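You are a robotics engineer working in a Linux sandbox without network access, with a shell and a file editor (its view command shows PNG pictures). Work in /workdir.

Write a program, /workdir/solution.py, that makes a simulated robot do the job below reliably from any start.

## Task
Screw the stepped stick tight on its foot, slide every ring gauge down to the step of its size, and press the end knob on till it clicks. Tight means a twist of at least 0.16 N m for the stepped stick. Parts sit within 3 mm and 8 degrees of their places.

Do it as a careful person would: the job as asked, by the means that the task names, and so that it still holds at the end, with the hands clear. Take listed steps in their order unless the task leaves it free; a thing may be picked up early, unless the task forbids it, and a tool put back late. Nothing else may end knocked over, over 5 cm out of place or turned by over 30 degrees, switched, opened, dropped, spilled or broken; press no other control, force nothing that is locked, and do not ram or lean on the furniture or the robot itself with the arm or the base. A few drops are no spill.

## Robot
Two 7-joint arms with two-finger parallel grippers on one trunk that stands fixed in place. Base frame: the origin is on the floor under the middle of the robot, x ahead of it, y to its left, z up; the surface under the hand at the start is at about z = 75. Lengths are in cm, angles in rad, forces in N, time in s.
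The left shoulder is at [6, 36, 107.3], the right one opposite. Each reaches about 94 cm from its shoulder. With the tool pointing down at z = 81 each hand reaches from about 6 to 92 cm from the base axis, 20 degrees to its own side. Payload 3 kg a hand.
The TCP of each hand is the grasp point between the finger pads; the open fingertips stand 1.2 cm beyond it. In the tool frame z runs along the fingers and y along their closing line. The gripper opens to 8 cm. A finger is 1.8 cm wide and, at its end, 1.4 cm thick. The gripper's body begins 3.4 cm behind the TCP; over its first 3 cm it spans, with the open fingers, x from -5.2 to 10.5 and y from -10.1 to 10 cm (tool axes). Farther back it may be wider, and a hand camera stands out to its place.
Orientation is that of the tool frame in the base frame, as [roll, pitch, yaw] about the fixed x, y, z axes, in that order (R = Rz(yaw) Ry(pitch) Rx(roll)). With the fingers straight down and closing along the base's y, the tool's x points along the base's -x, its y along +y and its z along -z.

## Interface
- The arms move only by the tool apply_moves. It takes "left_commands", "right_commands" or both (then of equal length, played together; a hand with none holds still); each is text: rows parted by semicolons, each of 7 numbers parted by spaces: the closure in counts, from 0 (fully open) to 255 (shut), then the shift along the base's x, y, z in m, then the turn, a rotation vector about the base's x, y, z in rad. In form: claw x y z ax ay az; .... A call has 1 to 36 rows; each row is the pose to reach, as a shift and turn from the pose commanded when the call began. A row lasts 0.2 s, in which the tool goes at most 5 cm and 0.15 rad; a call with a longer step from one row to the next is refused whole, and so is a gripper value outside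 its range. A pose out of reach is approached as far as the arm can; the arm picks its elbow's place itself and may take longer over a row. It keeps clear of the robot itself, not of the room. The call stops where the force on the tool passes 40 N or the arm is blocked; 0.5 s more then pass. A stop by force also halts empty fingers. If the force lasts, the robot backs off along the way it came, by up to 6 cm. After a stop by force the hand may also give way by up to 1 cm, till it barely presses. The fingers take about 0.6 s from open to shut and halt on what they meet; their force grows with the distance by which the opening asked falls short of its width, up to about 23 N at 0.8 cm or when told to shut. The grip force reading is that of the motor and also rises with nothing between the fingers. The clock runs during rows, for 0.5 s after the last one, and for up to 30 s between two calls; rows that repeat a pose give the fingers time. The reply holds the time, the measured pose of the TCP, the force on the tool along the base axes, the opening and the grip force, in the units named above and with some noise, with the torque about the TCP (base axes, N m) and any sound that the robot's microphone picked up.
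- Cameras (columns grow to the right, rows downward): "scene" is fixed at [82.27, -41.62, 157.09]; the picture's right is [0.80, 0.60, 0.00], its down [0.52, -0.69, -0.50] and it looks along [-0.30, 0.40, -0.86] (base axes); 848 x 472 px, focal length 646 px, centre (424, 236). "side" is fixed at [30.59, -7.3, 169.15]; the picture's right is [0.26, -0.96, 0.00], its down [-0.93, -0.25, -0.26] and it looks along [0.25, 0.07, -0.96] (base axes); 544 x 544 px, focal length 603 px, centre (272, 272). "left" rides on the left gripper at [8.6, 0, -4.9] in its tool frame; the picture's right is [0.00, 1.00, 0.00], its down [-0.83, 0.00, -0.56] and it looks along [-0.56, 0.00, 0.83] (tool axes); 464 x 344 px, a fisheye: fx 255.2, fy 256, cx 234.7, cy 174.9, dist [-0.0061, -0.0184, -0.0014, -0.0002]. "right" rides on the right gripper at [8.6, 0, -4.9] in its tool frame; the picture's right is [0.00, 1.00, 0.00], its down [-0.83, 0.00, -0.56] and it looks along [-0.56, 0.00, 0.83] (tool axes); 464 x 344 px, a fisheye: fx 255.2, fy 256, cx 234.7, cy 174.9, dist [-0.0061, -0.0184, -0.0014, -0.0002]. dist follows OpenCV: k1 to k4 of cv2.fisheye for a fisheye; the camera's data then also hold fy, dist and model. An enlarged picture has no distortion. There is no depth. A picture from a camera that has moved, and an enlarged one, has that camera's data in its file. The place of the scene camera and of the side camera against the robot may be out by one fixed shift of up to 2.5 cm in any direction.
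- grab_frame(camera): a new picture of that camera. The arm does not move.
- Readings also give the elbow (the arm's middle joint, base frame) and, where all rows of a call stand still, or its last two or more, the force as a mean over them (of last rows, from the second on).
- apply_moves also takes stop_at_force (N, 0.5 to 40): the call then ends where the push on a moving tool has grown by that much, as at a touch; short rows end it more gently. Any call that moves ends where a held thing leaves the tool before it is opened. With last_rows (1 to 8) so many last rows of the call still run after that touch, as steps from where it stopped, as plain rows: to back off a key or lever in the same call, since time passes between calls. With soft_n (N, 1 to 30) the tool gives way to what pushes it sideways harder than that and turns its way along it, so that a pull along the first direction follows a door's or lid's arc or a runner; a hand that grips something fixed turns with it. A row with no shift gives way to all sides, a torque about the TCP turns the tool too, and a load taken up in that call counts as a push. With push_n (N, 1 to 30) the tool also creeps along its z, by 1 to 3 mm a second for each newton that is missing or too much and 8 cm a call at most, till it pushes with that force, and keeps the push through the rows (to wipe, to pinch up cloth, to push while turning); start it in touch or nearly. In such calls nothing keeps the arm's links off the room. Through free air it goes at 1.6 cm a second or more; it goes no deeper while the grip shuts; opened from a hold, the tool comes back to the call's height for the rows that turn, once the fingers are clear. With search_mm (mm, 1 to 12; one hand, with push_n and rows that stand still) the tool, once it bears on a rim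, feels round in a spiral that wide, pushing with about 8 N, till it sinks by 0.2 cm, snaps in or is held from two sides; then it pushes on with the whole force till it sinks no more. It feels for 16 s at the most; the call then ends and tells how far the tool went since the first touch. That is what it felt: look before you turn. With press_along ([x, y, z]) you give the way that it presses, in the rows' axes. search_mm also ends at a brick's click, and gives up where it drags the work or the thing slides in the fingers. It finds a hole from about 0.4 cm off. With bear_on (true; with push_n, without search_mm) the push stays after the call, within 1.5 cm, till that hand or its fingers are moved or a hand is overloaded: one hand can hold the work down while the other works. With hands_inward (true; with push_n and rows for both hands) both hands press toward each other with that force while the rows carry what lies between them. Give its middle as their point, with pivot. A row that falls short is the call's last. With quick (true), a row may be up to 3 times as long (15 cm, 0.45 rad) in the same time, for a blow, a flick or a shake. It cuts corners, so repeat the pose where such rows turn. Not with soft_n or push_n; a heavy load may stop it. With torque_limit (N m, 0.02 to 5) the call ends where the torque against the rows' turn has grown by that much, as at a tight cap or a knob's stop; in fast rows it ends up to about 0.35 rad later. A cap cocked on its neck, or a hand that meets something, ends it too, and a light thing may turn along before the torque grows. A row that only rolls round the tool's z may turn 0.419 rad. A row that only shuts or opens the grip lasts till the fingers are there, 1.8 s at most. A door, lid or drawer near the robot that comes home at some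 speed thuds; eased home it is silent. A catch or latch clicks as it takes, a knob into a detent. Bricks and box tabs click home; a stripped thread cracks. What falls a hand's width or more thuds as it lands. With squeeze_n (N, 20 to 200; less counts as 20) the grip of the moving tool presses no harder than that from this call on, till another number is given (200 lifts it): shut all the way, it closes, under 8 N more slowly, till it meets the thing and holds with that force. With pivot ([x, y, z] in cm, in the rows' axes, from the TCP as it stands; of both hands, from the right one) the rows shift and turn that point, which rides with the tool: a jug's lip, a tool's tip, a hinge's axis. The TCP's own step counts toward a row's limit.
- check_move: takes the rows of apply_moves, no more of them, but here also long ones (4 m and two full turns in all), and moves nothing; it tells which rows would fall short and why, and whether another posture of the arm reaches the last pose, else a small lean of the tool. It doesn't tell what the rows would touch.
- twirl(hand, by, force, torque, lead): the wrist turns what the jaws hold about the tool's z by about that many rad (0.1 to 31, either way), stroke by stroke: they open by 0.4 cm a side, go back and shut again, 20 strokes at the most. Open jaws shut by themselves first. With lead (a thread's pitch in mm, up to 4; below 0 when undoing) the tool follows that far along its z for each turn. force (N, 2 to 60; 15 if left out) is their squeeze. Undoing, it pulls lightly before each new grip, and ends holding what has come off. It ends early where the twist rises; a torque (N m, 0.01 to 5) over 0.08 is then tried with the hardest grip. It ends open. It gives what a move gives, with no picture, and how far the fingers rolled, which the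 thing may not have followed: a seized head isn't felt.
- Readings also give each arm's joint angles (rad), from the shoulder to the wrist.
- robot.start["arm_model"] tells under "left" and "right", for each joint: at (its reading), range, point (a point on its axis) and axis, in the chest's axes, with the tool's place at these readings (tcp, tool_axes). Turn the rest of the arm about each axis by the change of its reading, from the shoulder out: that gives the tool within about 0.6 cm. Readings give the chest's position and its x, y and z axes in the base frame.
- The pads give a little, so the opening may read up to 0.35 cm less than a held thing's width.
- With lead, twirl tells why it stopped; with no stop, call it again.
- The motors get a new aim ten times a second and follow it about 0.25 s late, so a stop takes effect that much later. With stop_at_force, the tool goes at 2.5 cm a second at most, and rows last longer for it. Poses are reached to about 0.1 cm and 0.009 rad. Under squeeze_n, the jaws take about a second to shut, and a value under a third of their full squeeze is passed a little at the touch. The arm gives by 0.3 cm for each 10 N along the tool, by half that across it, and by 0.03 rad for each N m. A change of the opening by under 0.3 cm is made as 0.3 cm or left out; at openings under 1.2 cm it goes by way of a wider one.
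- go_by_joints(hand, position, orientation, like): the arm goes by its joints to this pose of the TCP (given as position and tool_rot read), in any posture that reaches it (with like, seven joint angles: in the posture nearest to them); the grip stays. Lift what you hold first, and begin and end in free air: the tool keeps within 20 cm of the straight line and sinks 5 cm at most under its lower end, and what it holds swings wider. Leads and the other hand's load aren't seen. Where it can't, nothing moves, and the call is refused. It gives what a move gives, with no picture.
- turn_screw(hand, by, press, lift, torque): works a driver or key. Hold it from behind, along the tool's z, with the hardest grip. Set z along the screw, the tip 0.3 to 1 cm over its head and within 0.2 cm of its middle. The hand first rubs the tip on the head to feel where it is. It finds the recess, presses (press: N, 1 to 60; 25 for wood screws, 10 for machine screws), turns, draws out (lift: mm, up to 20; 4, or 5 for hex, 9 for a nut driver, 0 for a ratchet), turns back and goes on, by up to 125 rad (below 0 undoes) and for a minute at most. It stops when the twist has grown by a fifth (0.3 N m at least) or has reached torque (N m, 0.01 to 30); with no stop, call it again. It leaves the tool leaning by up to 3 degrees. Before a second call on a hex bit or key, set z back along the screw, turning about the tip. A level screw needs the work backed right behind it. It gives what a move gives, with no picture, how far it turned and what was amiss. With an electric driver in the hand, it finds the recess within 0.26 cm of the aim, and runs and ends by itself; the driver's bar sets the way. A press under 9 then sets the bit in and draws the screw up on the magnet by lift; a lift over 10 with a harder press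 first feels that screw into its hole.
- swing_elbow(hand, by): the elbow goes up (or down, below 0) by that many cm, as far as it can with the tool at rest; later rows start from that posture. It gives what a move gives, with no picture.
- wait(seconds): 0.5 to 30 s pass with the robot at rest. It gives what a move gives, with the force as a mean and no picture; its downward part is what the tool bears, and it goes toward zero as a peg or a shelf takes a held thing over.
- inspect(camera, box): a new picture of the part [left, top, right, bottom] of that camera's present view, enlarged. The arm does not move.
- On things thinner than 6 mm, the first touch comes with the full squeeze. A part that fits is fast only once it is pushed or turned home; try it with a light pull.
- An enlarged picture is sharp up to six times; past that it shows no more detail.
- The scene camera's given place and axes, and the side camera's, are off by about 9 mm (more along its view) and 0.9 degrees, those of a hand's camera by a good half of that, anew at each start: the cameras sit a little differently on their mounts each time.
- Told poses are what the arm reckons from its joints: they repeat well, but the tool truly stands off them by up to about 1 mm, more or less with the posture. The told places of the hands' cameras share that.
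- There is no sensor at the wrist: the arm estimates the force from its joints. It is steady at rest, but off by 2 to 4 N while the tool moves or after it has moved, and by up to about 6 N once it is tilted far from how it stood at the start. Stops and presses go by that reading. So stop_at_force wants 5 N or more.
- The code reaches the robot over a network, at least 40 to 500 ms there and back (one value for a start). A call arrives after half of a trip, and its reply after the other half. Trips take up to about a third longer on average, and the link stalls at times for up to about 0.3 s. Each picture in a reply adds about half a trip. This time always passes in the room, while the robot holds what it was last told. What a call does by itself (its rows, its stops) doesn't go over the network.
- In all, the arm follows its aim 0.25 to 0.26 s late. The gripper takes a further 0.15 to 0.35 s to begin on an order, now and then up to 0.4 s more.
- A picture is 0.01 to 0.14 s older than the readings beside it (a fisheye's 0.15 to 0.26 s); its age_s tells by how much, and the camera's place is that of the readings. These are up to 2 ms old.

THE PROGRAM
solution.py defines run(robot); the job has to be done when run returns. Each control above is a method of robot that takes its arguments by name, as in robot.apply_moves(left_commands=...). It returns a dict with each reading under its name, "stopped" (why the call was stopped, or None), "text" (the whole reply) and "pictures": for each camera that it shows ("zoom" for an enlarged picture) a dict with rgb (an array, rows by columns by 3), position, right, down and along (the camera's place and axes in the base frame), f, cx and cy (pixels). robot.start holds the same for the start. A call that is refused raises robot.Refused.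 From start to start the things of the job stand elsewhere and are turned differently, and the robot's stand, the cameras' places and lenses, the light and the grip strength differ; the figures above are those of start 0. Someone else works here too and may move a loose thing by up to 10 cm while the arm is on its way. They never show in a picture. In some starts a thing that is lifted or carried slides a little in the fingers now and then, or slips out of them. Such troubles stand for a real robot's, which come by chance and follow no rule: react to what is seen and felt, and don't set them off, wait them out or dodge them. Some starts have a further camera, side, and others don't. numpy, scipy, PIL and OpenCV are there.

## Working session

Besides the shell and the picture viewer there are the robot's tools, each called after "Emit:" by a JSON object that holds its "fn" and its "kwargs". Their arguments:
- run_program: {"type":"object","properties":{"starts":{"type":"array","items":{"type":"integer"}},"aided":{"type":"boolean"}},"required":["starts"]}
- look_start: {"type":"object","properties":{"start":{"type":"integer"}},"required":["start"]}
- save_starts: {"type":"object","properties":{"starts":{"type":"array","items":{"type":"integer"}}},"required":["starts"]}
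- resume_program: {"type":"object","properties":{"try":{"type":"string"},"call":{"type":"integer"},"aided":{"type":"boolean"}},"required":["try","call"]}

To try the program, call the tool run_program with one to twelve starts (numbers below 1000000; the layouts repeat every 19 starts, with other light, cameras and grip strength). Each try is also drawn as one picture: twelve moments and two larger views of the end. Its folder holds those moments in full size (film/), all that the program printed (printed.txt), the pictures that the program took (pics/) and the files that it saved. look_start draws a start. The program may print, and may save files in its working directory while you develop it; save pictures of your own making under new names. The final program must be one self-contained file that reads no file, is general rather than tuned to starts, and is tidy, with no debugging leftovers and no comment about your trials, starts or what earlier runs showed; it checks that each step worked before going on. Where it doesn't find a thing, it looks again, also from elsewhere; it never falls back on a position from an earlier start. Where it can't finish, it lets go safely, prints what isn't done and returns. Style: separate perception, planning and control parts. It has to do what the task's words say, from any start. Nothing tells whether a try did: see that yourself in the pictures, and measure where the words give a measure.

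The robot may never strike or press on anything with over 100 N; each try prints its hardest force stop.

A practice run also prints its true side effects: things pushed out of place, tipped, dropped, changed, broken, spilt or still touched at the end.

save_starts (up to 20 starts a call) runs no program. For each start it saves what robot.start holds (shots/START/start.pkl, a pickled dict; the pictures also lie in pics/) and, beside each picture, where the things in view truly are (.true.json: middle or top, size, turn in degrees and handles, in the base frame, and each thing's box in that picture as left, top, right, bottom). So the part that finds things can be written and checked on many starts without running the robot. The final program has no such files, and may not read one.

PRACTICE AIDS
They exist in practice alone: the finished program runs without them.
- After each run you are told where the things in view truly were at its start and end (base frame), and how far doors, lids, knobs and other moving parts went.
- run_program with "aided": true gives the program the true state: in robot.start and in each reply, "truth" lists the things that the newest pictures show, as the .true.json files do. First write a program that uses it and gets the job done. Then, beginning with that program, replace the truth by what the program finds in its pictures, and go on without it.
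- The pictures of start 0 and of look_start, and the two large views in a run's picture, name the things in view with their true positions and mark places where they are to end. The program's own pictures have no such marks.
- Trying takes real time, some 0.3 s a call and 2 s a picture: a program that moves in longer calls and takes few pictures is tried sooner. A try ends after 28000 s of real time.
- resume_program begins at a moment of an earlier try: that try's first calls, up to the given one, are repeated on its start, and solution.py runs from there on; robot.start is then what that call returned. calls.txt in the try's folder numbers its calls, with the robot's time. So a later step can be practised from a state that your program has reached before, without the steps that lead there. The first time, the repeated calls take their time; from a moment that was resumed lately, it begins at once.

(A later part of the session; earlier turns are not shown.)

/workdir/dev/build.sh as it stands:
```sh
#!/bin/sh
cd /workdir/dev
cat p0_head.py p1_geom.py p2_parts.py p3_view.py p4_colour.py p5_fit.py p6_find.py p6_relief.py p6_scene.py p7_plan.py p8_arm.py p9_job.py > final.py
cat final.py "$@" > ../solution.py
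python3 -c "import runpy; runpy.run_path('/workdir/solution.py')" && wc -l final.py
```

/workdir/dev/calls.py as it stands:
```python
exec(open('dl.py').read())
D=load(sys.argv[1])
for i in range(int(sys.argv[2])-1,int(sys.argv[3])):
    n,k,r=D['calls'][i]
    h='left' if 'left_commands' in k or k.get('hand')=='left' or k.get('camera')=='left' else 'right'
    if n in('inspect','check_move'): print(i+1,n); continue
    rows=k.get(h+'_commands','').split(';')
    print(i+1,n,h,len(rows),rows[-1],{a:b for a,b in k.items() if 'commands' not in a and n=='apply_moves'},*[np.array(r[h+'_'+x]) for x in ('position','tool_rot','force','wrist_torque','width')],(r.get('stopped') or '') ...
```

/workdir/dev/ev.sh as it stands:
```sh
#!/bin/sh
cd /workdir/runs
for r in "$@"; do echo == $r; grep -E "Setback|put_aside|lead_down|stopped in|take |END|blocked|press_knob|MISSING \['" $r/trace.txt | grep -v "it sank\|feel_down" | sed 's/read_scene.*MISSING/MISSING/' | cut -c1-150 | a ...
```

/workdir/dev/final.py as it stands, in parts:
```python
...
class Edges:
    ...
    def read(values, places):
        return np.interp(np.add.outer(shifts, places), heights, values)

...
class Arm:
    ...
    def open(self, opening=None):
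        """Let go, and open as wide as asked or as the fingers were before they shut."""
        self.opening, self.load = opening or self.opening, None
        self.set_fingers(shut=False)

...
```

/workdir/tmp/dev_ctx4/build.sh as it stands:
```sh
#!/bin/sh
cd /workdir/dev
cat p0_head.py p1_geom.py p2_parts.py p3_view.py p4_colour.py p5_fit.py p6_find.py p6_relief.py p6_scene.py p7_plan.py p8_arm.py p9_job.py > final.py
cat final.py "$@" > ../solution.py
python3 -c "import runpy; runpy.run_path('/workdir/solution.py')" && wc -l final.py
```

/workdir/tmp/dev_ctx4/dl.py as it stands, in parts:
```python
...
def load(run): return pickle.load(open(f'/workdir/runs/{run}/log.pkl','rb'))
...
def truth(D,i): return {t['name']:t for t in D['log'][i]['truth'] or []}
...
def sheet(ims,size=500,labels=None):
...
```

```bash
cd /workdir/dev; ./ev.sh 040_start58 040_start62 040_start63; grep -B6 -A3 "shut to 0.0" ../runs/040_start63/trace.txt | cut -c1-200; grep read_scene ../runs/040_start61/trace.txt | cut -c1-110; cat p6_relief.py
```

```text
== 040_start58
  132 #108 put_aside blue ring gauge
  178 #116    take left h-20 t-0 c1.2 w2.88 z77.30
Setback: INDUCED drop of stepped stick at [67.8 13.  85. ].
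  329 #211    take left h-20 t-0 c0.0 w1.08 z88.03
Setback: INDUCED drop of orange ring gauge at [60.4  9.7 87.9].
  710 #357    take right h80 t38 c1.9 w2.64 z76.54
Setback: INDUCED drop of teal ring gauge at [65.5 -1.2 89.2].
 1054 #530    take right h-100 t-14 c6.1 w1.61 z76.50
 1130 #569 END pics 186 cpu 133 elbow ymax 52 ymin -40 zmin 118
== 040_start62
Setback: INDUCED drop of green ring gauge at [64.  -0.5 79.8].
  701 #270    take right h-40 t37 c1.9 w2.46 z76.59
Setback: INDUCED drop of green ring gauge at [64.3 -2.8 90.6].
  829 #334    take right h-50 t38 c1.9 w2.44 z76.52
 1088 #448 END pics 141 cpu 93 elbow ymax 37 ymin -48 zmin 115
== 040_start63
Setback: the fingers shut to 0.0 cm instead of 0.7 to 1.2 cm.
  323 #181    take left h95 t-96 c2.2 w1.08 z76.43
Setback: INDUCED drop of stepped stick at [58.2 32.5 86.4].
  459 #258    take left h0 t0 c0.1 w1.09 z88.01
Setback: INDUCED drop of blue ring gauge at [58.2  6.7 77.4].
  824 #382    take left h20 t38 c1.4 w2.83 z76.57
Setback: INDUCED drop of blue ring gauge at [64.1  6.7 86.5].
  950 #452    take left h30 t38 c1.7 w2.79 z76.58
Setback: INDUCED drop of red ring gauge at [70.4  0.3 87.4].
 1313 #618    take right h80 t38 c1.9 w1.83 z76.60
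 1458 #679 END pics 259 cpu 190 elbow ymax 44 ymin -40 zmin 118
    2 #2 take_posture right [ 0.56 -0.3   0.14] -> [ 0.28 -0.33  0.4 ] at [ 41.  -6. 111.]
  106 #81 take_posture right [ 0.95  0.5  -0.47] -> [0.29 0.46 0.27] at [63. -3. 95.]
  156 #108    calibrate [(array([ 0.2 , -0.59,  0.1 , -0.01,  0.  ,  0.  ]), array([0.07, 0.04, 0.  ])), (array([-0.39,  0.32, -1.05,  0.  ,  0.01,  0.  ]), array([-0.07, -0.04,  0.  ]))]
  156 #108    read_scene p48 foot [70.52  6.51 75.  ] step [57.5 30.4 76.6] 90; blue [58.3  6.9 75.4] 0; oran [58.2 13.5 75.4] 0; gree [77.4 14.9 75.4] 0; purp [49.6  4.8 75.4] 0; yell [65.4 -1.  75.4
  156 #108 mount_stick 
  194 #112    find_again p49 steppe 0.66 moved[0.29 0.02 0.  ] tilt 90.0 err[0.08 0.07 0.05] tilt 90/91
Setback: the fingers shut to 0.0 cm instead of 0.7 to 1.2 cm.
  201 #115 recover 
  208 #118 survey 
  214 #122    stick_on_foot p50 None
  124 #109    read_scene p51 foot [65.53 -3.48 75.  ] step [53.1  5.1 76.2] 96; blue [ 76.5 -25.3  75.4] 0; or
  464 #237    read_scene p97 foot [65.53 -3.48 75.  ] blue [83.6 44.5 76.4] 90; oran [72.9  3.3 75.4] 0; gree 
  543 #290    read_scene p130 foot [65.53 -3.48 75.  ] blue [83.7 44.6 76.5] 90; oran [72.9  3.3 75.4] 0; gree
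  613 #342    read_scene p164 foot [65.53 -3.48 75.  ] blue [83.6 44.4 76.5] 90; oran [72.9  3.3 75.4] 0; gree
  688 #395    read_scene p198 foot [65.53 -3.48 75.  ] blue [83.7 44.5 76.5] 89; oran [72.9  3.3 75.4] 0; gree
  761 #446    read_scene p231 foot [65.53 -3.48 75.  ] blue [83.7 44.7 76.5] 91; oran [72.9  3.3 75.4] 0; gree
  836 #499    read_scene p264 foot [65.53 -3.48 75.  ] blue [83.6 44.4 76.5] 90; oran [72.8  3.3 75.4] 0; gree
  904 #552    read_scene p299 foot [65.53 -3.48 75.  ] blue [83.7 44.6 76.5] 89; oran [72.9  3.3 75.4] 0; gree

# ======================================================================================================
# Perception: how high things stand on the table
# ======================================================================================================

class Relief:
    """How high things reach above the table, cell by cell. The stand's upright parts keep their exact shape."""

    grid = Grid(5)
    WALL = 150.0

    def __init__(self, heights, stand=()):
        self.heights, self.stand, self.widened = heights, stand, {}

    def cells_of(self, points):
        cells = np.clip(np.rint(self.grid.pixel_of(points)).astype(int), 0, np.array(self.grid.shape[::-1]) - 1)
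        return cells[..., 1], cells[..., 0]

    def with_parts(self, parts, stand=()):
        heights = self.heights.copy()
        for part in parts:
            points = part.frame.to_world(part.shape.surface)
            np.maximum.at(heights, self.cells_of(points), points[:, 2] - TABLE)
        return Relief(heights, stand)

    def within(self, margin):
        """For each cell the greatest height within a margin of it."""
        if margin not in self.widened:
            self.widened[margin] = cv2.dilate(self.heights, self.grid.disc(margin))
        return self.widened[margin]

    def top_under(self, points, margin, off_stand=None):
        """The z of the highest thing within a margin of each point; the stand may have a margin of its own."""
        top = TABLE + self.within(margin)[self.cells_of(points)]
        if self.stand:
            distance = np.linalg.norm((points - self.stand[0].origin)[..., :2], axis=-1) - (off_stand or margin)
            for part in self.stand:
                near = distance < part.shape.radius
                top[near] = np.maximum(top[near], part.origin[2] + part.shape.height_at(distance[near]))
        return top

    def lowest(self, places, rotations, cloud, margin, off_stand=None):
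        """For N tool poses the lowest z of the TCP at which a cloud of points (tool frame) clears everything."""
        offsets = cloud.astype(np.float32) @ np.swapaxes(rotations, -1, -2).astype(np.float32)
        points = offsets + np.asarray(places, np.float32)[..., None, :]
        return np.max(self.top_under(points, margin, off_stand) - offsets[..., 2], axis=-1)


def unseen_relief(half_width):
    """What may be there before the first look: things higher than a leaflet, between two walls."""
    beside = np.abs(Relief.grid.points()[..., 1]) > half_width
    return Relief(np.where(beside, Relief.WALL, LEAFLET_TOP + 6).astype(np.float32))


def outside_board(points, sides):
    """How far points (in a board's own frame) lie outside its outline."""
    return np.max(np.abs(points[..., :2]) - np.array(sides) / 2, axis=-1)


def board_heights(overviews):
    """The heights of the boards, which are found as rectangles of lighter wood."""
    grid = Relief.grid
    tops = grid.points(BOARD_TOP)
    light = np.min([sample(np.where(looks_wooden(o) > 0.5, np.clip(lightness(o), 0.8, 2.0), 9).astype(np.float32),
                           o.pixel_of(tops)) for o in overviews], axis=0)
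    light = np.log(np.where(light > 2.0, 1.0, light))
    around = grid.point_at(np.moveaxis(np.mgrid[-65:66, -65:66][::-1], 0, -1)) - grid.point_at([0, 0])
    heights = np.zeros(grid.shape, np.float32)
    for sides, peg_top, pegs in BOARDS:
        finds = []
        for angle in np.radians(np.arange(0, 90 if sides[0] == sides[1] else 180, 1.5)):
            outside = outside_board(around @ turn(angle * UP), sides)
            edge = -np.clip(outside / 0.15, -1, 1) * (np.abs(outside) < 0.8)
            edge = np.where(edge > 0, edge / edge[edge > 0].sum(), edge / -edge[edge < 0].sum())
            _, score, _, pixel = cv2.minMaxLoc(cv2.filter2D(light, -1, edge.astype(np.float32)))
            finds.append((Pose(grid.point_at(pixel), turn(angle * UP)), score))
        pose, score = best_of(finds)
        if score > 0.2:
            local = pose.to_local(tops)[..., :2]
            board = outside_board(local, sides) < 0.05
            on_peg = np.linalg.norm(local[board][:, None] - pegs, axis=-1).min(axis=1) < PEG_RADIUS + 0.05
            heights[board], light[board] = np.where(on_peg, peg_top, BOARD_TOP), 0.0
    return heights


def free_of_clutter(overview, parts):
    """Where the overview shows the table, a board or one of the parts."""
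    grid, known = overview.grid, np.zeros(overview.grid.shape, np.uint8)
    for part in parts:
        pixels = overview.pixel_of(part.frame.to_world(part.shape.sparse_surface))
        cv2.fillConvexPoly(known, cv2.convexHull(np.rint(pixels).astype(np.int32)), 1)
    near_table = dilated(on_table(overview), grid.disc(0.3))
    free = near_table & ((looks_wooden(overview) > 0.5) | dilated(known, grid.disc(0.6)))
    return eroded(dilated(free, grid.disc(0.5)), grid.disc(0.5))


def clutter_heights(overviews, parts):
    """How high all else may be: up to where the table was seen through the air above it.

    Small things are not much higher than wide, and what hides all the table behind it leans back like a leaflet."""
    grid = Relief.grid
    masks = [free_of_clutter(overview, parts).astype(np.float32) for overview in overviews]
    heights = np.full(grid.shape, LEAFLET_TOP, np.float32)
    for height in (20, 15, 12, 10, 8, 7, 6, 5, 4, 3, 2, 1, 0):
        points = grid.points(height)
        for overview, mask in zip(overviews, masks):
            pixels = overview.pixel_of(points)
            inside = np.all((pixels >= 0) & (pixels < mask.shape[::-1]), axis=-1)
            heights[inside & (sample(mask, pixels) > 0.5)] = height
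    bare = heights == 0
    half_width = cv2.dilate(ndimage.distance_transform_edt(~bare).astype(np.float32), grid.disc(4)) / grid.scale
    behind = np.cumsum(bare[::-1], axis=0)[::-1] == 0
    leaning_back = 0.3 + LEAFLET_SLOPE * np.cumsum(behind, axis=0) / grid.scale
    leaning_back = cv2.dilate(leaning_back.astype(np.float32), np.ones((1, 2 * grid.scale + 1)))
    heights = np.minimum(heights, np.where(behind, leaning_back, 3.2 * half_width))
    heights[np.cumsum(bare, axis=0) == 0] = 0
    heights[:, bare.sum(axis=0) < 8 * grid.scale] = Relief.WALL
    return heights
```

View /workdir/runs/040_start61/film.png

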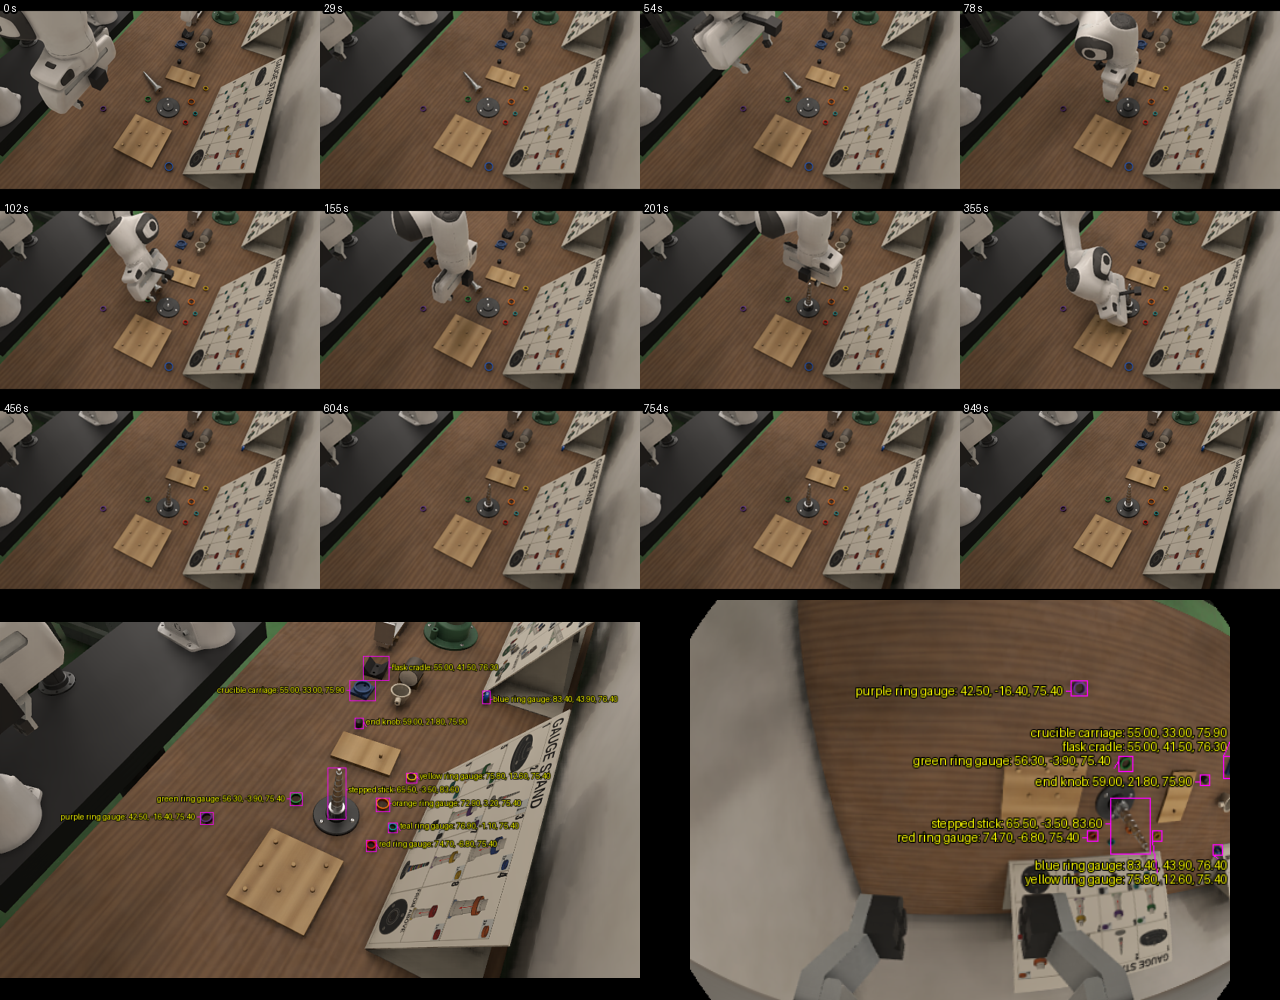

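```bash
cd /workdir/dev; grep -A12 "shut to 0.0" ../runs/040_start63/trace.txt | cut -c1-150; python3 calls.py 040_start63 110 116 | cut -c1-200; python3 - <<'E'
exec(open('dl.py').read())
D=load('040_start63')
for i in (48,49,50,51,52): 
    t=truth(D,i).get('stepped stick'); print(i,D['log'][i]['tag'],t and {k:t[k] for k in t if k in('centre','tilt','turn','top','yaw')})
ims=[cv2.imdecode(D['log'][49]['png'],1)]
D=load('040_start61')
for i,p in enumerate(D['log']):
    if 70<i<98 and p['cam']=='left' and p['f']>2000 and 'blue ring gauge' in truth(D,i): ims.append(cv2.imdecode(p['png'],1))
sheet(ims[:3],500)
E
```

```text
Setback: the fingers shut to 0.0 cm instead of 0.7 to 1.2 cm.
  201 #115 recover 
  208 #118 survey 
  214 #122    stick_on_foot p50 None
  269 #171    read_scene p87 foot [70.52  6.51 75.  ] step [53.7 35.1 76.1] 96; blue [58.2  6.9 75.4] 0; oran [58.2 13.6 75.4] 0; gree [77.4 15.  75.4
  269 #171 mount_stick 
  315 #178    find_again p88 steppe 0.54 moved[-0.13 -0.14 -0.04] tilt 96.0 err[-0.13  0.01 -0.17] tilt 96/96
  323 #181    take left h95 t-96 c2.2 w1.08 z76.43
  330 #185    find_in_hand p90 steppe 0.67 moved[ 0.34 -0.26 -0.1 ] tilt 1.2 err[0.05 0.05 0.06] tilt 1/1
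Setback: INDUCED drop of stepped stick at [58.2 32.5 86.4].
  339 #190 recover 
  344 #193 survey 
  352 #197    stick_on_foot p91 None
110 apply_moves left 17 0 -0.04148 0.26806 -0.05580 0.00268 0.00065 -1.33505 {} [58.84 24.67 89.23] [ 3.14 -0.01  1.81] [ 0.8 -1.  -0.4] [ 0.31 -0.02  0.05] 8.0 
111 apply_moves left 3 181 0.00000 0.00000 0.00000 0.00000 0.00000 0.00000 {} [58.84 24.67 89.23] [ 3.14 -0.01  1.81] [ 0.7 -1.  -0.5] [ 0.3  -0.02  0.03] 2.31 
112 inspect
113 apply_moves left 8 181 0.00046 -0.00022 -0.09850 -0.00476 -0.00158 0.00614 {} [58.87 24.69 79.36] [-3.14  0.    1.81] [-0.1 -0.2  0.7] [ 0.06 -0.14  0.18] 2.31 
114 apply_moves left 10 181 0.00016 -0.00042 -0.01980 0.00403 0.00039 -0.00286 {'stop_at_force': 7} [58.95 24.62 77.4 ] [-3.14  0.    1.81] [-0.4 -1.1 -1.3] [ 0.17 -0.05  0.16] 2.31 
115 apply_moves left 3 255 0.00000 0.00000 0.00000 0.00000 0.00000 0.00000 {} [58.95 24.62 77.41] [-3.14  0.    1.81] [ 0.  -1.2 -0.7] [ 0.16 -0.06  0.15] 0.0 
116 wait right 1  {} [ 42.03 -35.99 117.88] [ 3.14 -0.   -3.14] [ 0.7  0.  -0.2] [ 0.05  0.25 -0.18] 8.0 
48 calibrate {'centre': [57.6, 30.3, 76.6], 'yaw': -77.0, 'tilt': 91}
49 look_again {'centre': [57.6, 30.3, 76.6], 'yaw': -77.0, 'tilt': 91}
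50 view_stand {'centre': [53.9, 35.0, 76.2], 'yaw': 8.0, 'tilt': 96}
51 photograph {'centre': [53.9, 35.0, 76.2], 'yaw': 8.0, 'tilt': 96}
52 photograph {'centre': [53.9, 35.0, 76.2], 'yaw': 8.0, 'tilt': 96}
```

View /workdir/tmp/sheet.png

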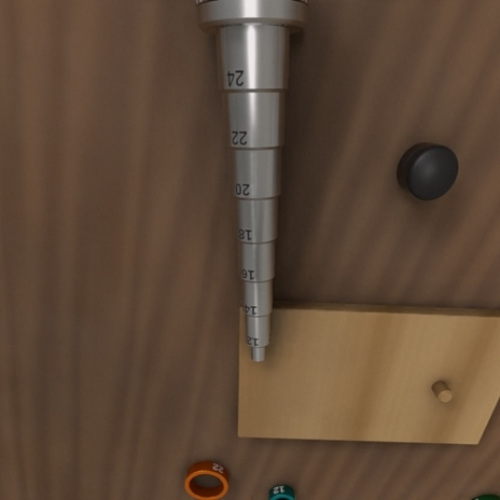

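```bash
cd /workdir/dev; ./build.sh wrap.py
```

```text
2283 final.py
```

Emit:
{"fn": "run_program", "kwargs": {"starts": [190008,380009,570010,760011], "aided": true}}

```text
start 190008: the program ran to its end; ended at 937 s after 366 calls; force stops 0; side effects: none; picture: runs/041_start190008/film.png
truly, at the start (base frame, cm): blue ring gauge middle [73.1, -27.4, 75.4], turned 6.0 degrees; orange ring gauge middle [76.0, 0.3, 75.4], turned -138.0 degrees; green ring gauge middle [54.0, -3.2, 75.4], turned -10.0 degrees; purple ring gauge middle [48.9, -27.2, 75.4], turned 62.0 degrees; yellow ring gauge middle [51.5, -9.4, 75.4], turned -133.0 degrees; red ring gauge middle [61.5, -31.3, 75.4], turned -23.0 degrees; teal ring gauge middle [73.4, 14.9, 75.4], turned -24.0 degrees; stepped stick middle [60.3, 16.0, 76.2], turned 49.0 degrees; end knob middle [49.9, 8.9, 76.9], turned 40.0 degrees; stick board middle [54.9, 9.5, 76.0], turned -119.0 degrees; gauge board middle [63.5, -15.5, 75.8], turned -90.0 degrees; crucible carriage middle [55.0, 38.0, 75.9], turned -93.0 degrees; crucible middle [64.6, 38.3, 76.8], turned -80.0 degrees; flask cradle middle [55.0, 46.5, 76.3], turned -86.0 degrees; plaster flask middle [64.5, 47.0, 78.3], turned -90.0 degrees; flask chock middle [64.5, 47.0, 76.2], turned -90.0 degrees
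truly, at the end (base frame, cm): blue ring gauge middle [65.5, 1.5, 78.9], turned -45.0 degrees; orange ring gauge middle [65.5, 1.5, 80.4], turned -76.0 degrees; green ring gauge middle [65.5, 1.5, 82.0], turned 10.0 degrees; purple ring gauge middle [65.5, 1.5, 83.6], turned 24.0 degrees; yellow ring gauge middle [65.5, 1.5, 85.2], turned -93.0 degrees; red ring gauge middle [65.5, 1.5, 86.8], turned -57.0 degrees; teal ring gauge middle [65.5, 1.5, 88.4], turned -56.0 degrees; stepped stick middle [65.5, 1.5, 83.6], turned -67.0 degrees; end knob middle [65.5, 1.5, 90.6], turned 20.0 degrees; crucible carriage middle [55.0, 38.0, 75.9], turned -93.0 degrees
Done: the stick is tight, and the rings and the knob are on.

start 380009: the program ran to its end; ended at 676 s after 306 calls; force stops 0; side effects: gauge green is still touched; picture: runs/041_start380009/film.png
truly, at the start (base frame, cm): blue ring gauge middle [57.8, 10.9, 75.4], turned 10.0 degrees; orange ring gauge middle [46.7, 14.9, 75.4], turned 23.0 degrees; green ring gauge middle [62.6, -13.3, 76.4], turned 179.0 degrees; purple ring gauge middle [47.0, -12.6, 75.4], turned -149.0 degrees; yellow ring gauge middle [75.1, 9.9, 75.4], turned 127.0 degrees; red ring gauge middle [69.7, 6.1, 76.4], turned 162.0 degrees; teal ring gauge middle [73.7, -13.2, 76.4], turned 113.0 degrees; stepped stick middle [68.1, 30.3, 76.7], turned 102.0 degrees; end knob middle [46.0, 2.0, 75.9], turned 0.0 degrees; stick board middle [68.6, 24.4, 76.0], turned -70.0 degrees; crucible middle [64.6, 43.3, 76.8], turned -80.0 degrees; crucible carriage middle [55.0, 43.0, 75.9], turned -93.0 degrees; gauge leaflet middle [89.6, 1.8, 88.3], turned -88.0 degrees; gauge board middle [68.8, -10.5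, 75.8], turned -98.0 degrees; plaster flask middle [64.5, 52.0, 78.3], turned -90.0 degrees; flask chock middle [64.5, 52.0, 76.2], turned -90.0 degrees
truly, at the end (base frame, cm): blue ring gauge middle [65.5, 6.5, 78.9], turned -24.0 degrees; orange ring gauge middle [65.5, 6.5, 80.4], turned 14.0 degrees; green ring gauge middle [65.6, 6.5, 85.5], turned 27.0 degrees; purple ring gauge middle [47.0, -12.6, 75.4], turned -149.0 degrees; yellow ring gauge middle [75.1, 9.9, 75.4], turned 127.0 degrees; red ring gauge middle [56.0, -3.0, 75.4], turned 166.0 degrees; teal ring gauge middle [73.7, -13.2, 76.4], turned 113.0 degrees; stepped stick middle [65.5, 6.5, 83.6], turned 152.0 degrees; end knob middle [46.0, 2.0, 75.9], turned 0.0 degrees; gauge board middle [68.8, -10.5, 75.8], turned -98.0 degrees; stick board middle [68.6, 24.4, 76.0], turned -70.0 degrees; gauge leaflet middle [89.6, 1.8, 88.3], turned -88.0 degrees; crucible middle [64.6, 43.3, 76.8], turned -80.0 degrees; crucible carriage middle [55.0, 43.0, 75.9], turned -93.0 degrees
Setback: the right arm was stopped: stopped in row 17 (right hand): the held thing left the tool; the commande
Traceback (most recent call last):
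  File "solution.py", line 2359, in run
    try: _run(R())
         ~~~~^^^^^
  File "solution.py", line 2281, in run
    job.work()
    ~~~~~~~~^^
  File "solution.py", line 2259, in work
    step()
    ~~~~^^
  File "solution.py", line 2339, in w
    r=f(self,*a,**k)
  File "solution.py", line 2172, in slide_on_ring
    self.insert(arm, -0.8, entry_height(self.scene, ring) - 0.7)
    ~~~~~~~~~~~^^^^^^^^^^^^^^^^^^^^^^^^^^^^^^^^^^^^^^^^^^^^^^^^^
  File "solution.py", line 2051, in insert
    arm.rise(max(lowest, 0.08) - over, step=0.4, touch=8)
    ~~~~~~~~^^^^^^^^^^^^^^^^^^^^^^^^^^^^^^^^^^^^^^^^^^^^^
  File "solution.py", line 2352, in rise
    z=self.pose.p[2]; r=f0(self,height,step,touch)
                        ~~^^^^^^^^^^^^^^^^^^^^^^^^
  File "solution.py", line 1736, in rise
    return self.go_straight(self.pose.shifted(height * UP), step, touch)
           ~~~~~~~~~~~~~~~~^^^^^^^^^^^^^^^^^^^^^^^^^^^^^^^^^^^^^^^^^^^^^
  File "solution.py", line 1732, in go_straight
    return self.follow(poses_between(self.pose, goal, step=step), touch)
           ~~~~~~~~~~~^^^^^^^^^^^^^^^^^^^^^^^^^^^^^^^^^^^^^^^^^^^^^^^^^^
  File "solution.py", line 1721, in follow
    self.readings = self.call("apply_moves", **self.rows(leg + leg[-1:]), **options)
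                    ~~~~~~~~~^^^^^^^^^^^^^^^^^^^^^^^^^^^^^^^^^^^^^^^^^^^^^^^^^^^^^^^
  File "solution.py", line 1690, in call
    reply = getattr(self.robot, control)(**arguments)
  File "solution.py", line 2315, in f
    if STOP_ON_BLOCK: raise KeyError('blocked')
                      ^^^^^^^^^^^^^^^^^^^^^^^^^
KeyError: 'blocked'

start 570010: the program ran to its end; ended at 824 s after 397 calls; force stops 0; side effects: none; picture: runs/041_start570010/film.png
truly, at the start (base frame, cm): blue ring gauge middle [68.4, -27.0, 75.4], turned 154.0 degrees; orange ring gauge middle [55.4, -18.2, 75.4], turned 14.0 degrees; green ring gauge middle [65.5, 7.8, 76.0], turned 116.0 degrees; purple ring gauge middle [74.6, 2.1, 75.4], turned 135.0 degrees; yellow ring gauge middle [55.8, 11.4, 75.4], turned 127.0 degrees; red ring gauge middle [78.5, -14.5, 75.4], turned -41.0 degrees; teal ring gauge middle [55.9, 7.1, 75.4], turned 30.0 degrees; stepped stick middle [68.3, 20.3, 76.2], turned -167.0 degrees; end knob middle [81.2, -5.7, 75.9], turned -38.0 degrees; stick board middle [60.0, 25.6, 76.0], turned -68.0 degrees; crucible carriage middle [60.0, 43.0, 75.9], turned -93.0 degrees; crucible middle [69.6, 43.3, 76.8], turned -80.0 degrees; plaster flask middle [69.5, 52.0, 78.3], turned -90.0 degrees; flask cradle middle [60.0, 51.5, 76.3], turned -86.0 degrees; flask chock middle [69.5, 52.0, 76.2], turned -90.0 degrees; gauge board middle [68.5, -10.5, 75.8], turned -90.0 degrees
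truly, at the end (base frame, cm): blue ring gauge middle [70.5, 6.5, 78.9], turned 125.0 degrees; orange ring gauge middle [70.5, 6.5, 80.4], turned -27.0 degrees; green ring gauge middle [70.5, 6.5, 82.0], turned 107.0 degrees; purple ring gauge middle [70.5, 6.5, 83.6], turned 177.0 degrees; yellow ring gauge middle [70.5, 6.5, 85.2], turned 88.0 degrees; red ring gauge middle [70.5, 6.5, 86.8], turned -22.0 degrees; teal ring gauge middle [70.5, 6.5, 88.4], turned -10.0 degrees; stepped stick middle [70.5, 6.5, 83.6], turned -32.0 degrees; end knob middle [70.5, 6.5, 90.6], turned -40.0 degrees
Done: the stick is tight, and the rings and the knob are on.

start 760011: the program ran to its end; ended at 886 s after 388 calls; force stops 0; side effects: none; picture: runs/041_start760011/film.png
truly, at the start (base frame, cm): blue ring gauge middle [56.6, 11.9, 75.4], turned 97.0 degrees; orange ring gauge middle [70.7, -0.9, 75.4], turned -119.0 degrees; green ring gauge middle [50.8, -11.6, 75.4], turned -39.0 degrees; purple ring gauge middle [49.5, 7.6, 75.4], turned -100.0 degrees; yellow ring gauge middle [57.1, 5.5, 75.4], turned -103.0 degrees; red ring gauge middle [72.4, -6.1, 75.9], turned -158.0 degrees; teal ring gauge middle [57.3, -25.2, 75.4], turned 38.0 degrees; stepped stick middle [43.9, 25.7, 76.7], turned 170.0 degrees; end knob middle [63.9, 25.2, 75.9], turned -95.0 degrees; stick board middle [55.4, 24.0, 76.0], turned -91.0 degrees; gauge board middle [63.5, -10.5, 75.8], turned -90.0 degrees; crucible carriage middle [55.0, 43.0, 75.9], turned -93.0 degrees; crucible middle [64.6, 43.3, 76.8], turned -80.0 degrees; gauge leaflet middle [88.7, 8.9, 88.3], turned -95.0 degrees; plaster flask middle [64.5, 52.0, 78.3], turned -90.0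 degrees; flask cradle middle [55.0, 51.5, 76.3], turned -86.0 degrees
truly, at the end (base frame, cm): blue ring gauge middle [65.5, 6.5, 78.9], turned 86.0 degrees; orange ring gauge middle [65.5, 6.5, 80.4], turned -122.0 degrees; green ring gauge middle [65.5, 6.5, 82.0], turned 2.0 degrees; purple ring gauge middle [65.5, 6.5, 83.6], turned -100.0 degrees; yellow ring gauge middle [65.5, 6.5, 85.2], turned -122.0 degrees; red ring gauge middle [65.5, 6.5, 86.8], turned -165.0 degrees; teal ring gauge middle [65.5, 6.5, 88.4], turned -2.0 degrees; stepped stick middle [65.5, 6.5, 83.6], turned -11.0 degrees; end knob middle [65.5, 6.5, 90.6], turned 141.0 degrees; crucible carriage middle [55.0, 43.0, 75.9], turned -93.0 degrees
Done: the stick is tight, and the rings and the knob are on.
```

Emit:
{"fn": "run_program", "kwargs": {"starts": [950012,190013,380014,570015], "aided": true}}

```text
start 950012: the program ran to its end; ended at 1239 s after 646 calls; force stops 0; side effects: none; picture: runs/042_start950012/film.png
truly, at the start (base frame, cm): blue ring gauge middle [66.5, 6.3, 76.1], turned 175.0 degrees; orange ring gauge middle [50.0, 3.4, 75.4], turned 65.0 degrees; green ring gauge middle [59.2, 9.4, 75.4], turned 53.0 degrees; purple ring gauge middle [75.6, 0.2, 75.4], turned -164.0 degrees; yellow ring gauge middle [75.6, 6.7, 75.4], turned -48.0 degrees; red ring gauge middle [78.3, -13.8, 76.0], turned -149.0 degrees; teal ring gauge middle [47.2, -11.8, 75.4], turned -96.0 degrees; stepped stick middle [58.5, -9.0, 76.2], turned 39.0 degrees; end knob middle [52.7, 17.4, 75.9], turned 46.0 degrees; gauge board middle [68.7, -20.2, 75.8], turned -99.0 degrees; crucible carriage middle [55.0, 38.0, 75.9], turned -93.0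 degrees; crucible middle [64.6, 38.3, 76.8], turned -80.0 degrees; plaster flask middle [64.5, 47.0, 78.3], turned -90.0 degrees; flask cradle middle [55.0, 46.5, 76.3], turned -86.0 degrees; stick board middle [63.5, 18.5, 76.0], turned -90.0 degrees; flask chock middle [64.5, 47.0, 76.2], turned -90.0 degrees
truly, at the end (base frame, cm): blue ring gauge middle [65.5, 1.5, 78.9], turned 135.0 degrees; orange ring gauge middle [65.5, 1.5, 80.4], turned 55.0 degrees; green ring gauge middle [81.4, 6.2, 76.3], turned -107.0 degrees; purple ring gauge middle [75.6, 0.2, 75.4], turned -164.0 degrees; yellow ring gauge middle [75.6, 6.7, 75.4], turned -48.0 degrees; red ring gauge middle [78.3, -13.8, 76.0], turned -149.0 degrees; teal ring gauge middle [47.2, -11.8, 75.4], turned -96.0 degrees; stepped stick middle [65.5, 1.5, 83.6], turned -169.0 degrees; end knob middle [52.7, 17.4, 75.9], turned 46.0 degrees; crucible carriage middle [55.0, 38.0, 75.9], turned -93.0 degrees
Setback: the green ring gauge is not where it was.
Setback: the left arm was stopped: stopped in row 16 (left hand): the held thing left the tool; the commanded 
Setback: the green ring gauge is not where it was.
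Setback: the left arm was stopped: stopped in row 3 (left hand): the held thing left the tool; the commanded p
Setback: the green ring gauge is not where it was.
Setback: the green ring gauge is not where it was.
Setback: the green ring gauge is not where it was.
Setback: the green ring gauge is not to be seen.
Not done: sliding down the green ring gauge, sliding down the purple ring gauge, sliding down the yellow ring

start 190013: the program ran to its end; ended at 870 s after 377 calls; force stops 0; side effects: none; picture: runs/042_start190013/film.png
truly, at the start (base frame, cm): blue ring gauge middle [77.0, -5.6, 75.4], turned 173.0 degrees; orange ring gauge middle [70.0, -12.8, 76.4], turned 10.0 degrees; green ring gauge middle [42.9, -0.8, 75.4], turned 46.0 degrees; purple ring gauge middle [74.3, 5.7, 75.4], turned 39.0 degrees; yellow ring gauge middle [58.7, -21.4, 75.4], turned 93.0 degrees; red ring gauge middle [46.7, 9.5, 75.4], turned 70.0 degrees; teal ring gauge middle [47.7, -8.9, 75.4], turned 127.0 degrees; stepped stick middle [76.3, 14.3, 76.2], turned -134.0 degrees; end knob middle [61.8, 18.7, 76.9], turned -155.0 degrees; stick board middle [61.1, 21.6, 76.0], turned -102.0 degrees; crucible middle [64.6, 43.3, 76.8], turned -80.0 degrees; crucible carriage middle [55.0, 43.0, 75.9], turned -93.0 degrees; plaster flask middle [64.5, 52.0, 78.3], turned -90.0 degrees; flask chock middle [64.5, 52.0, 76.2], turned -90.0 degrees; gauge board middle [65.1, -7.8, 75.8], turned -91.0 degrees; flask cradle middle [55.0, 51.5, 76.3], turned -86.0 degrees
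truly, at the end (base frame, cm): blue ring gauge middle [65.5, 6.5, 78.9], turned 132.0 degrees; orange ring gauge middle [65.5, 6.5, 80.4], turned 51.0 degrees; green ring gauge middle [65.5, 6.5, 82.0], turned 76.0 degrees; purple ring gauge middle [65.5, 6.5, 83.6], turned 148.0 degrees; yellow ring gauge middle [65.5, 6.5, 85.2], turned 43.0 degrees; red ring gauge middle [65.5, 6.5, 86.8], turned 48.0 degrees; teal ring gauge middle [65.5, 6.5, 88.4], turned 167.0 degrees; stepped stick middle [65.5, 6.5, 83.6], turned -45.0 degrees; end knob middle [65.5, 6.5, 90.6], turned -167.0 degrees; crucible carriage middle [55.0, 43.0, 75.9], turned -93.0 degrees
Done: the stick is tight, and the rings and the knob are on.

start 380014: the program ran to its end; ended at 760 s after 369 calls; force stops 0; side effects: none; picture: runs/042_start380014/film.png
truly, at the start (base frame, cm): blue ring gauge middle [59.9, -15.1, 75.4], turned -137.0 degrees; orange ring gauge middle [73.8, 8.1, 75.4], turned 38.0 degrees; green ring gauge middle [64.4, -6.5, 75.4], turned -60.0 degrees; purple ring gauge middle [79.9, -21.3, 76.4], turned -50.0 degrees; yellow ring gauge middle [67.7, -12.5, 76.0], turned 78.0 degrees; red ring gauge middle [65.7, 8.4, 75.4], turned 36.0 degrees; teal ring gauge middle [61.8, -0.4, 75.4], turned -94.0 degrees; stepped stick middle [79.5, 4.6, 76.7], turned -20.0 degrees; end knob middle [89.0, 10.6, 75.9], turned -109.0 degrees; crucible carriage middle [65.0, 38.0, 75.9], turned -93.0 degrees; crucible middle [74.6, 38.3, 76.8], turned -80.0 degrees; stick board middle [73.5, 18.5, 76.0], turned -90.0 degrees; flask cradle middle [65.0, 46.5, 76.3], turned -86.0 degrees; plaster flask middle [74.5, 47.0, 78.3], turned -90.0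 degrees; flask chock middle [74.5, 47.0, 76.2], turned -90.0 degrees; gauge board middle [76.4, -20.5, 75.8], turned -94.0 degrees
truly, at the end (base frame, cm): blue ring gauge middle [75.5, 1.5, 78.9], turned 173.0 degrees; orange ring gauge middle [75.5, 1.5, 80.4], turned -1.0 degrees; green ring gauge middle [75.5, 1.5, 82.0], turned -29.0 degrees; purple ring gauge middle [75.5, 1.5, 83.6], turned -10.0 degrees; yellow ring gauge middle [75.5, 1.5, 85.2], turned 25.0 degrees; red ring gauge middle [75.5, 1.5, 86.8], turned 8.0 degrees; teal ring gauge middle [75.5, 1.5, 88.4], turned -63.0 degrees; stepped stick middle [75.5, 1.5, 83.6], turned -28.0 degrees; end knob middle [75.5, 1.5, 90.6], turned -109.0 degrees
Done: the stick is tight, and the rings and the knob are on.

start 570015: the program ran to its end; ended at 822 s after 354 calls; force stops 0; side effects: none; picture: runs/042_start570015/film.png
truly, at the start (base frame, cm): blue ring gauge middle [59.7, -1.8, 75.4], turned 92.0 degrees; orange ring gauge middle [64.7, -33.4, 76.3], turned -157.0 degrees; green ring gauge middle [57.3, -43.1, 75.4], turned 114.0 degrees; purple ring gauge middle [44.7, -22.7, 75.4], turned 125.0 degrees; yellow ring gauge middle [61.2, -16.2, 76.0], turned -110.0 degrees; red ring gauge middle [46.2, -3.8, 75.4], turned -151.0 degrees; teal ring gauge middle [75.8, -19.0, 75.4], turned 10.0 degrees; stepped stick middle [78.2, -3.9, 76.2], turned 147.0 degrees; end knob middle [72.4, -22.8, 75.9], turned 105.0 degrees; gauge board middle [59.7, -24.9, 75.8], turned -92.0 degrees; stick board middle [63.5, 8.5, 76.0], turned -90.0 degrees; crucible carriage middle [55.0, 28.0, 75.9], turned -93.0 degrees
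truly, at the end (base frame, cm): blue ring gauge middle [65.5, -8.5, 78.9], turned 92.0 degrees; orange ring gauge middle [65.5, -8.5, 80.4], turned -66.0 degrees; green ring gauge middle [65.5, -8.5, 82.0], turned 134.0 degrees; purple ring gauge middle [65.5, -8.5, 83.6], turned 8.0 degrees; yellow ring gauge middle [65.5, -8.5, 85.2], turned 156.0 degrees; red ring gauge middle [65.5, -8.5, 86.8], turned -140.0 degrees; teal ring gauge middle [65.5, -8.5, 88.4], turned 16.0 degrees; stepped stick middle [65.5, -8.5, 83.6], turned 134.0 degrees; end knob middle [65.5, -8.5, 90.6], turned 116.0 degrees; flask cradle middle [55.0, 36.5, 76.3], turned -86.0 degrees
Done: the stick is tight, and the rings and the knob are on.
```

```bash
cd /workdir/dev; grep -A60 "slide_on_ring green" ../runs/041_start380009/trace.txt | cut -c1-330 | head -40; echo; grep -A200 "slide_on_ring green" ../runs/042_start950012/trace.txt | grep -v "find_on_stick\|recover\|survey\|slide_on" | cut -c1-150 | head -60
```

```text
  542 #228 slide_on_ring green ring gauge
  556 #234    find_again p68 green  0.89 moved[ 0.02 -0.07  0.  ] tilt 0.0 err[-0.01 -0.01  0.05] tilt 0/0
  563 #237    take right h70 t38 c1.4 w2.42 z77.54
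  568 #240     apply_moves stopped in row 17 (right hand): the held thing left the tool; the commanded pose is now the measured one []
Setback: the right arm was stopped: stopped in row 17 (right hand): the held thing left the tool; the commanded pose is now the measured one.
  568 #240 recover 
  574 #243 survey 
  579 #247    find_on_stick p69 green  0.00 over -0.50 err[-8.38  1.81  5.25] tilt 0/90
  623 #289    read_scene p98 foot [65.52  6.51 75.  ] gree [73.9  4.9 76.3] 89; purp [ 47.  -12.6  75.4] 0; yell [75.  10.1 75.4] 0; red  [56.2 -3.  75.4] 0; teal [ 74.  -13.   76.4] 0; end  [45.9  2.  76. ] 0 MISSING []
  623 #289 slide_on_ring green ring gauge
  653 #293    find_again p99 green  0.78 moved[-0.02 -0.16  0.01] tilt 90.8 err[-0.    0.04 -0.02] tilt 91/90
  659 #296    take left h47 t75 c3.6 w2.44 z77.22
  667 #301    find_in_hand p100 green  0.95 moved[ 0.15 -0.17 -0.03] tilt 10.0 err[-0.08 -0.05  0.01] tilt 10/11
  667 #301    axis_as_seen p100 [-0.05 -0.09  0.  ]
  670 #304    find_in_hand p101 green  0.95 moved[ 0.03  0.02 -0.01] tilt 0.9 err[-0.    0.04  0.04] tilt 1/1
  670 #304    axis_as_seen p101 [-0.05 -0.06  0.  ]
  676 #306     apply_moves stopped in row 19 (left hand): the arm was blocked (forearm on something outside); the commanded pose is now the measured one []
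  676 #306 {'left_position': array([64.46,  6.3 , 85.76]), 'left_tool_rot': array([ 2.5 , -1.28,  0.79]), 'left_force': array([-1. ,  2. ,  0.8]), 'left_grasp_force': array(36.7), 'left_joint angles': array([ 1.77,  1.62, -1.14,  2.15,  0.54, -0.32, -1.73]), 'left_elbow': array([  7.2 ,   3.79, 102.22]), 'right_position': array(
  676 #306 END pics 102 cpu 71 elbow ymax 38 ymin -40 zmin 102

  543 #242    find_again p69 green  0.00 moved[0. 0. 0.] tilt 0.0 err[-6.89  0.2   0.05] tilt 0/0
Setback: the green ring gauge is not where it was.
  598 #291    read_scene p100 foot [65.5   1.47 75.  ] gree [66.1  9.1 75.4] 0; purp [75.7  0.2 75.4] 0; yell [75.4  6.8 75.4] 0; teal [ 47.3 -12.   7
  641 #298    find_again p101 green  0.86 moved[-0.06  0.07  0.  ] tilt 0.0 err[-0.03  0.02  0.05] tilt 0/0
  646 #301    take left h-60 t38 c1.4 w2.45 z76.52
  652 #304     apply_moves stopped in row 16 (left hand): the held thing left the tool; the commanded pose is now the measured one ['heard: thud']
Setback: the left arm was stopped: stopped in row 16 (left hand): the held thing left the tool; the commanded pose is now the measured one.
  705 #352    read_scene p130 foot [65.5   1.47 75.  ] gree [81.7  7.4 76.2] 42; purp [75.7  0.2 75.4] 0; yell [75.5  6.8 75.4] 0; red  [ 78.3 -13.7  
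  748 #360    find_again p131 green  0.19 moved[ 0.14 -0.12  0.  ] tilt 42.5 err[ 0.13  0.06 -0.1 ] tilt 43/90
Setback: the green ring gauge is not where it was.
  801 #408    read_scene p160 foot [65.5   1.47 75.  ] gree [81.5  7.3 76.3] 74; purp [75.7  0.1 75.4] 0; yell [75.4  6.8 75.4] 0; red  [ 78.5 -14.   
  842 #415    find_again p161 green  0.38 moved[ 0.06 -0.1   0.05] tilt 79.6 err[-0.08  0.06  0.05] tilt 80/90
  848 #418    take left h167 t86 c5.8 w2.30 z77.63
  849 #419     apply_moves stopped in row 3 (left hand): the held thing left the tool; the commanded pose is now the measured one []
Setback: the left arm was stopped: stopped in row 3 (left hand): the held thing left the tool; the commanded pose is now the measured one.
  903 #467    read_scene p190 foot [65.5   1.47 75.  ] gree [81.6  6.1 76.3] 45; purp [75.6  0.1 75.4] 0; yell [75.4  6.8 75.4] 0; red  [ 78.4 -13.8  
  943 #475    find_again p191 green  0.18 moved[-0.1  -0.02  0.  ] tilt 46.1 err[ 0.07 -0.07 -0.05] tilt 46/90
Setback: the green ring gauge is not where it was.
  999 #523    read_scene p220 foot [65.5   1.47 75.  ] gree [81.7  6.4 76.3] 53; purp [75.6  0.2 75.4] 0; yell [75.7  6.8 75.8] 23; red  [ 78.4 -13.8 
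 1042 #531    find_again p221 green  0.16 moved[-0.08 -0.22  0.  ] tilt 52.9 err[ 0.18 -0.02 -0.02] tilt 53/90
Setback: the green ring gauge is not where it was.
 1102 #580    read_scene p250 foot [65.5   1.47 75.  ] gree [81.6  6.2 76.3] 55; purp [75.6  0.2 75.4] 0; yell [75.4  6.8 75.4] 0; red  [ 78.3 -13.9  
 1146 #588    find_again p251 green  0.23 moved[-0.2   0.07 -0.01] tilt 53.9 err[-0.06  0.   -0.  ] tilt 54/90
Setback: the green ring gauge is not where it was.
 1198 #637    read_scene p281 foot [65.5   1.47 75.  ] purp [75.7  0.2 75.4] 0; yell [75.4  6.8 75.4] 0; red  [ 78.4 -13.9  76.1] 54; teal [ 47.3 -12.
Setback: the green ring gauge is not to be seen.
Not done: sliding down the green ring gauge, sliding down the purple ring gauge, sliding down the yellow ring gauge, sliding down the red ring gauge, 
 1239 #646 END pics 282 cpu 228 elbow ymax 52 ymin -45 zmin 114
```

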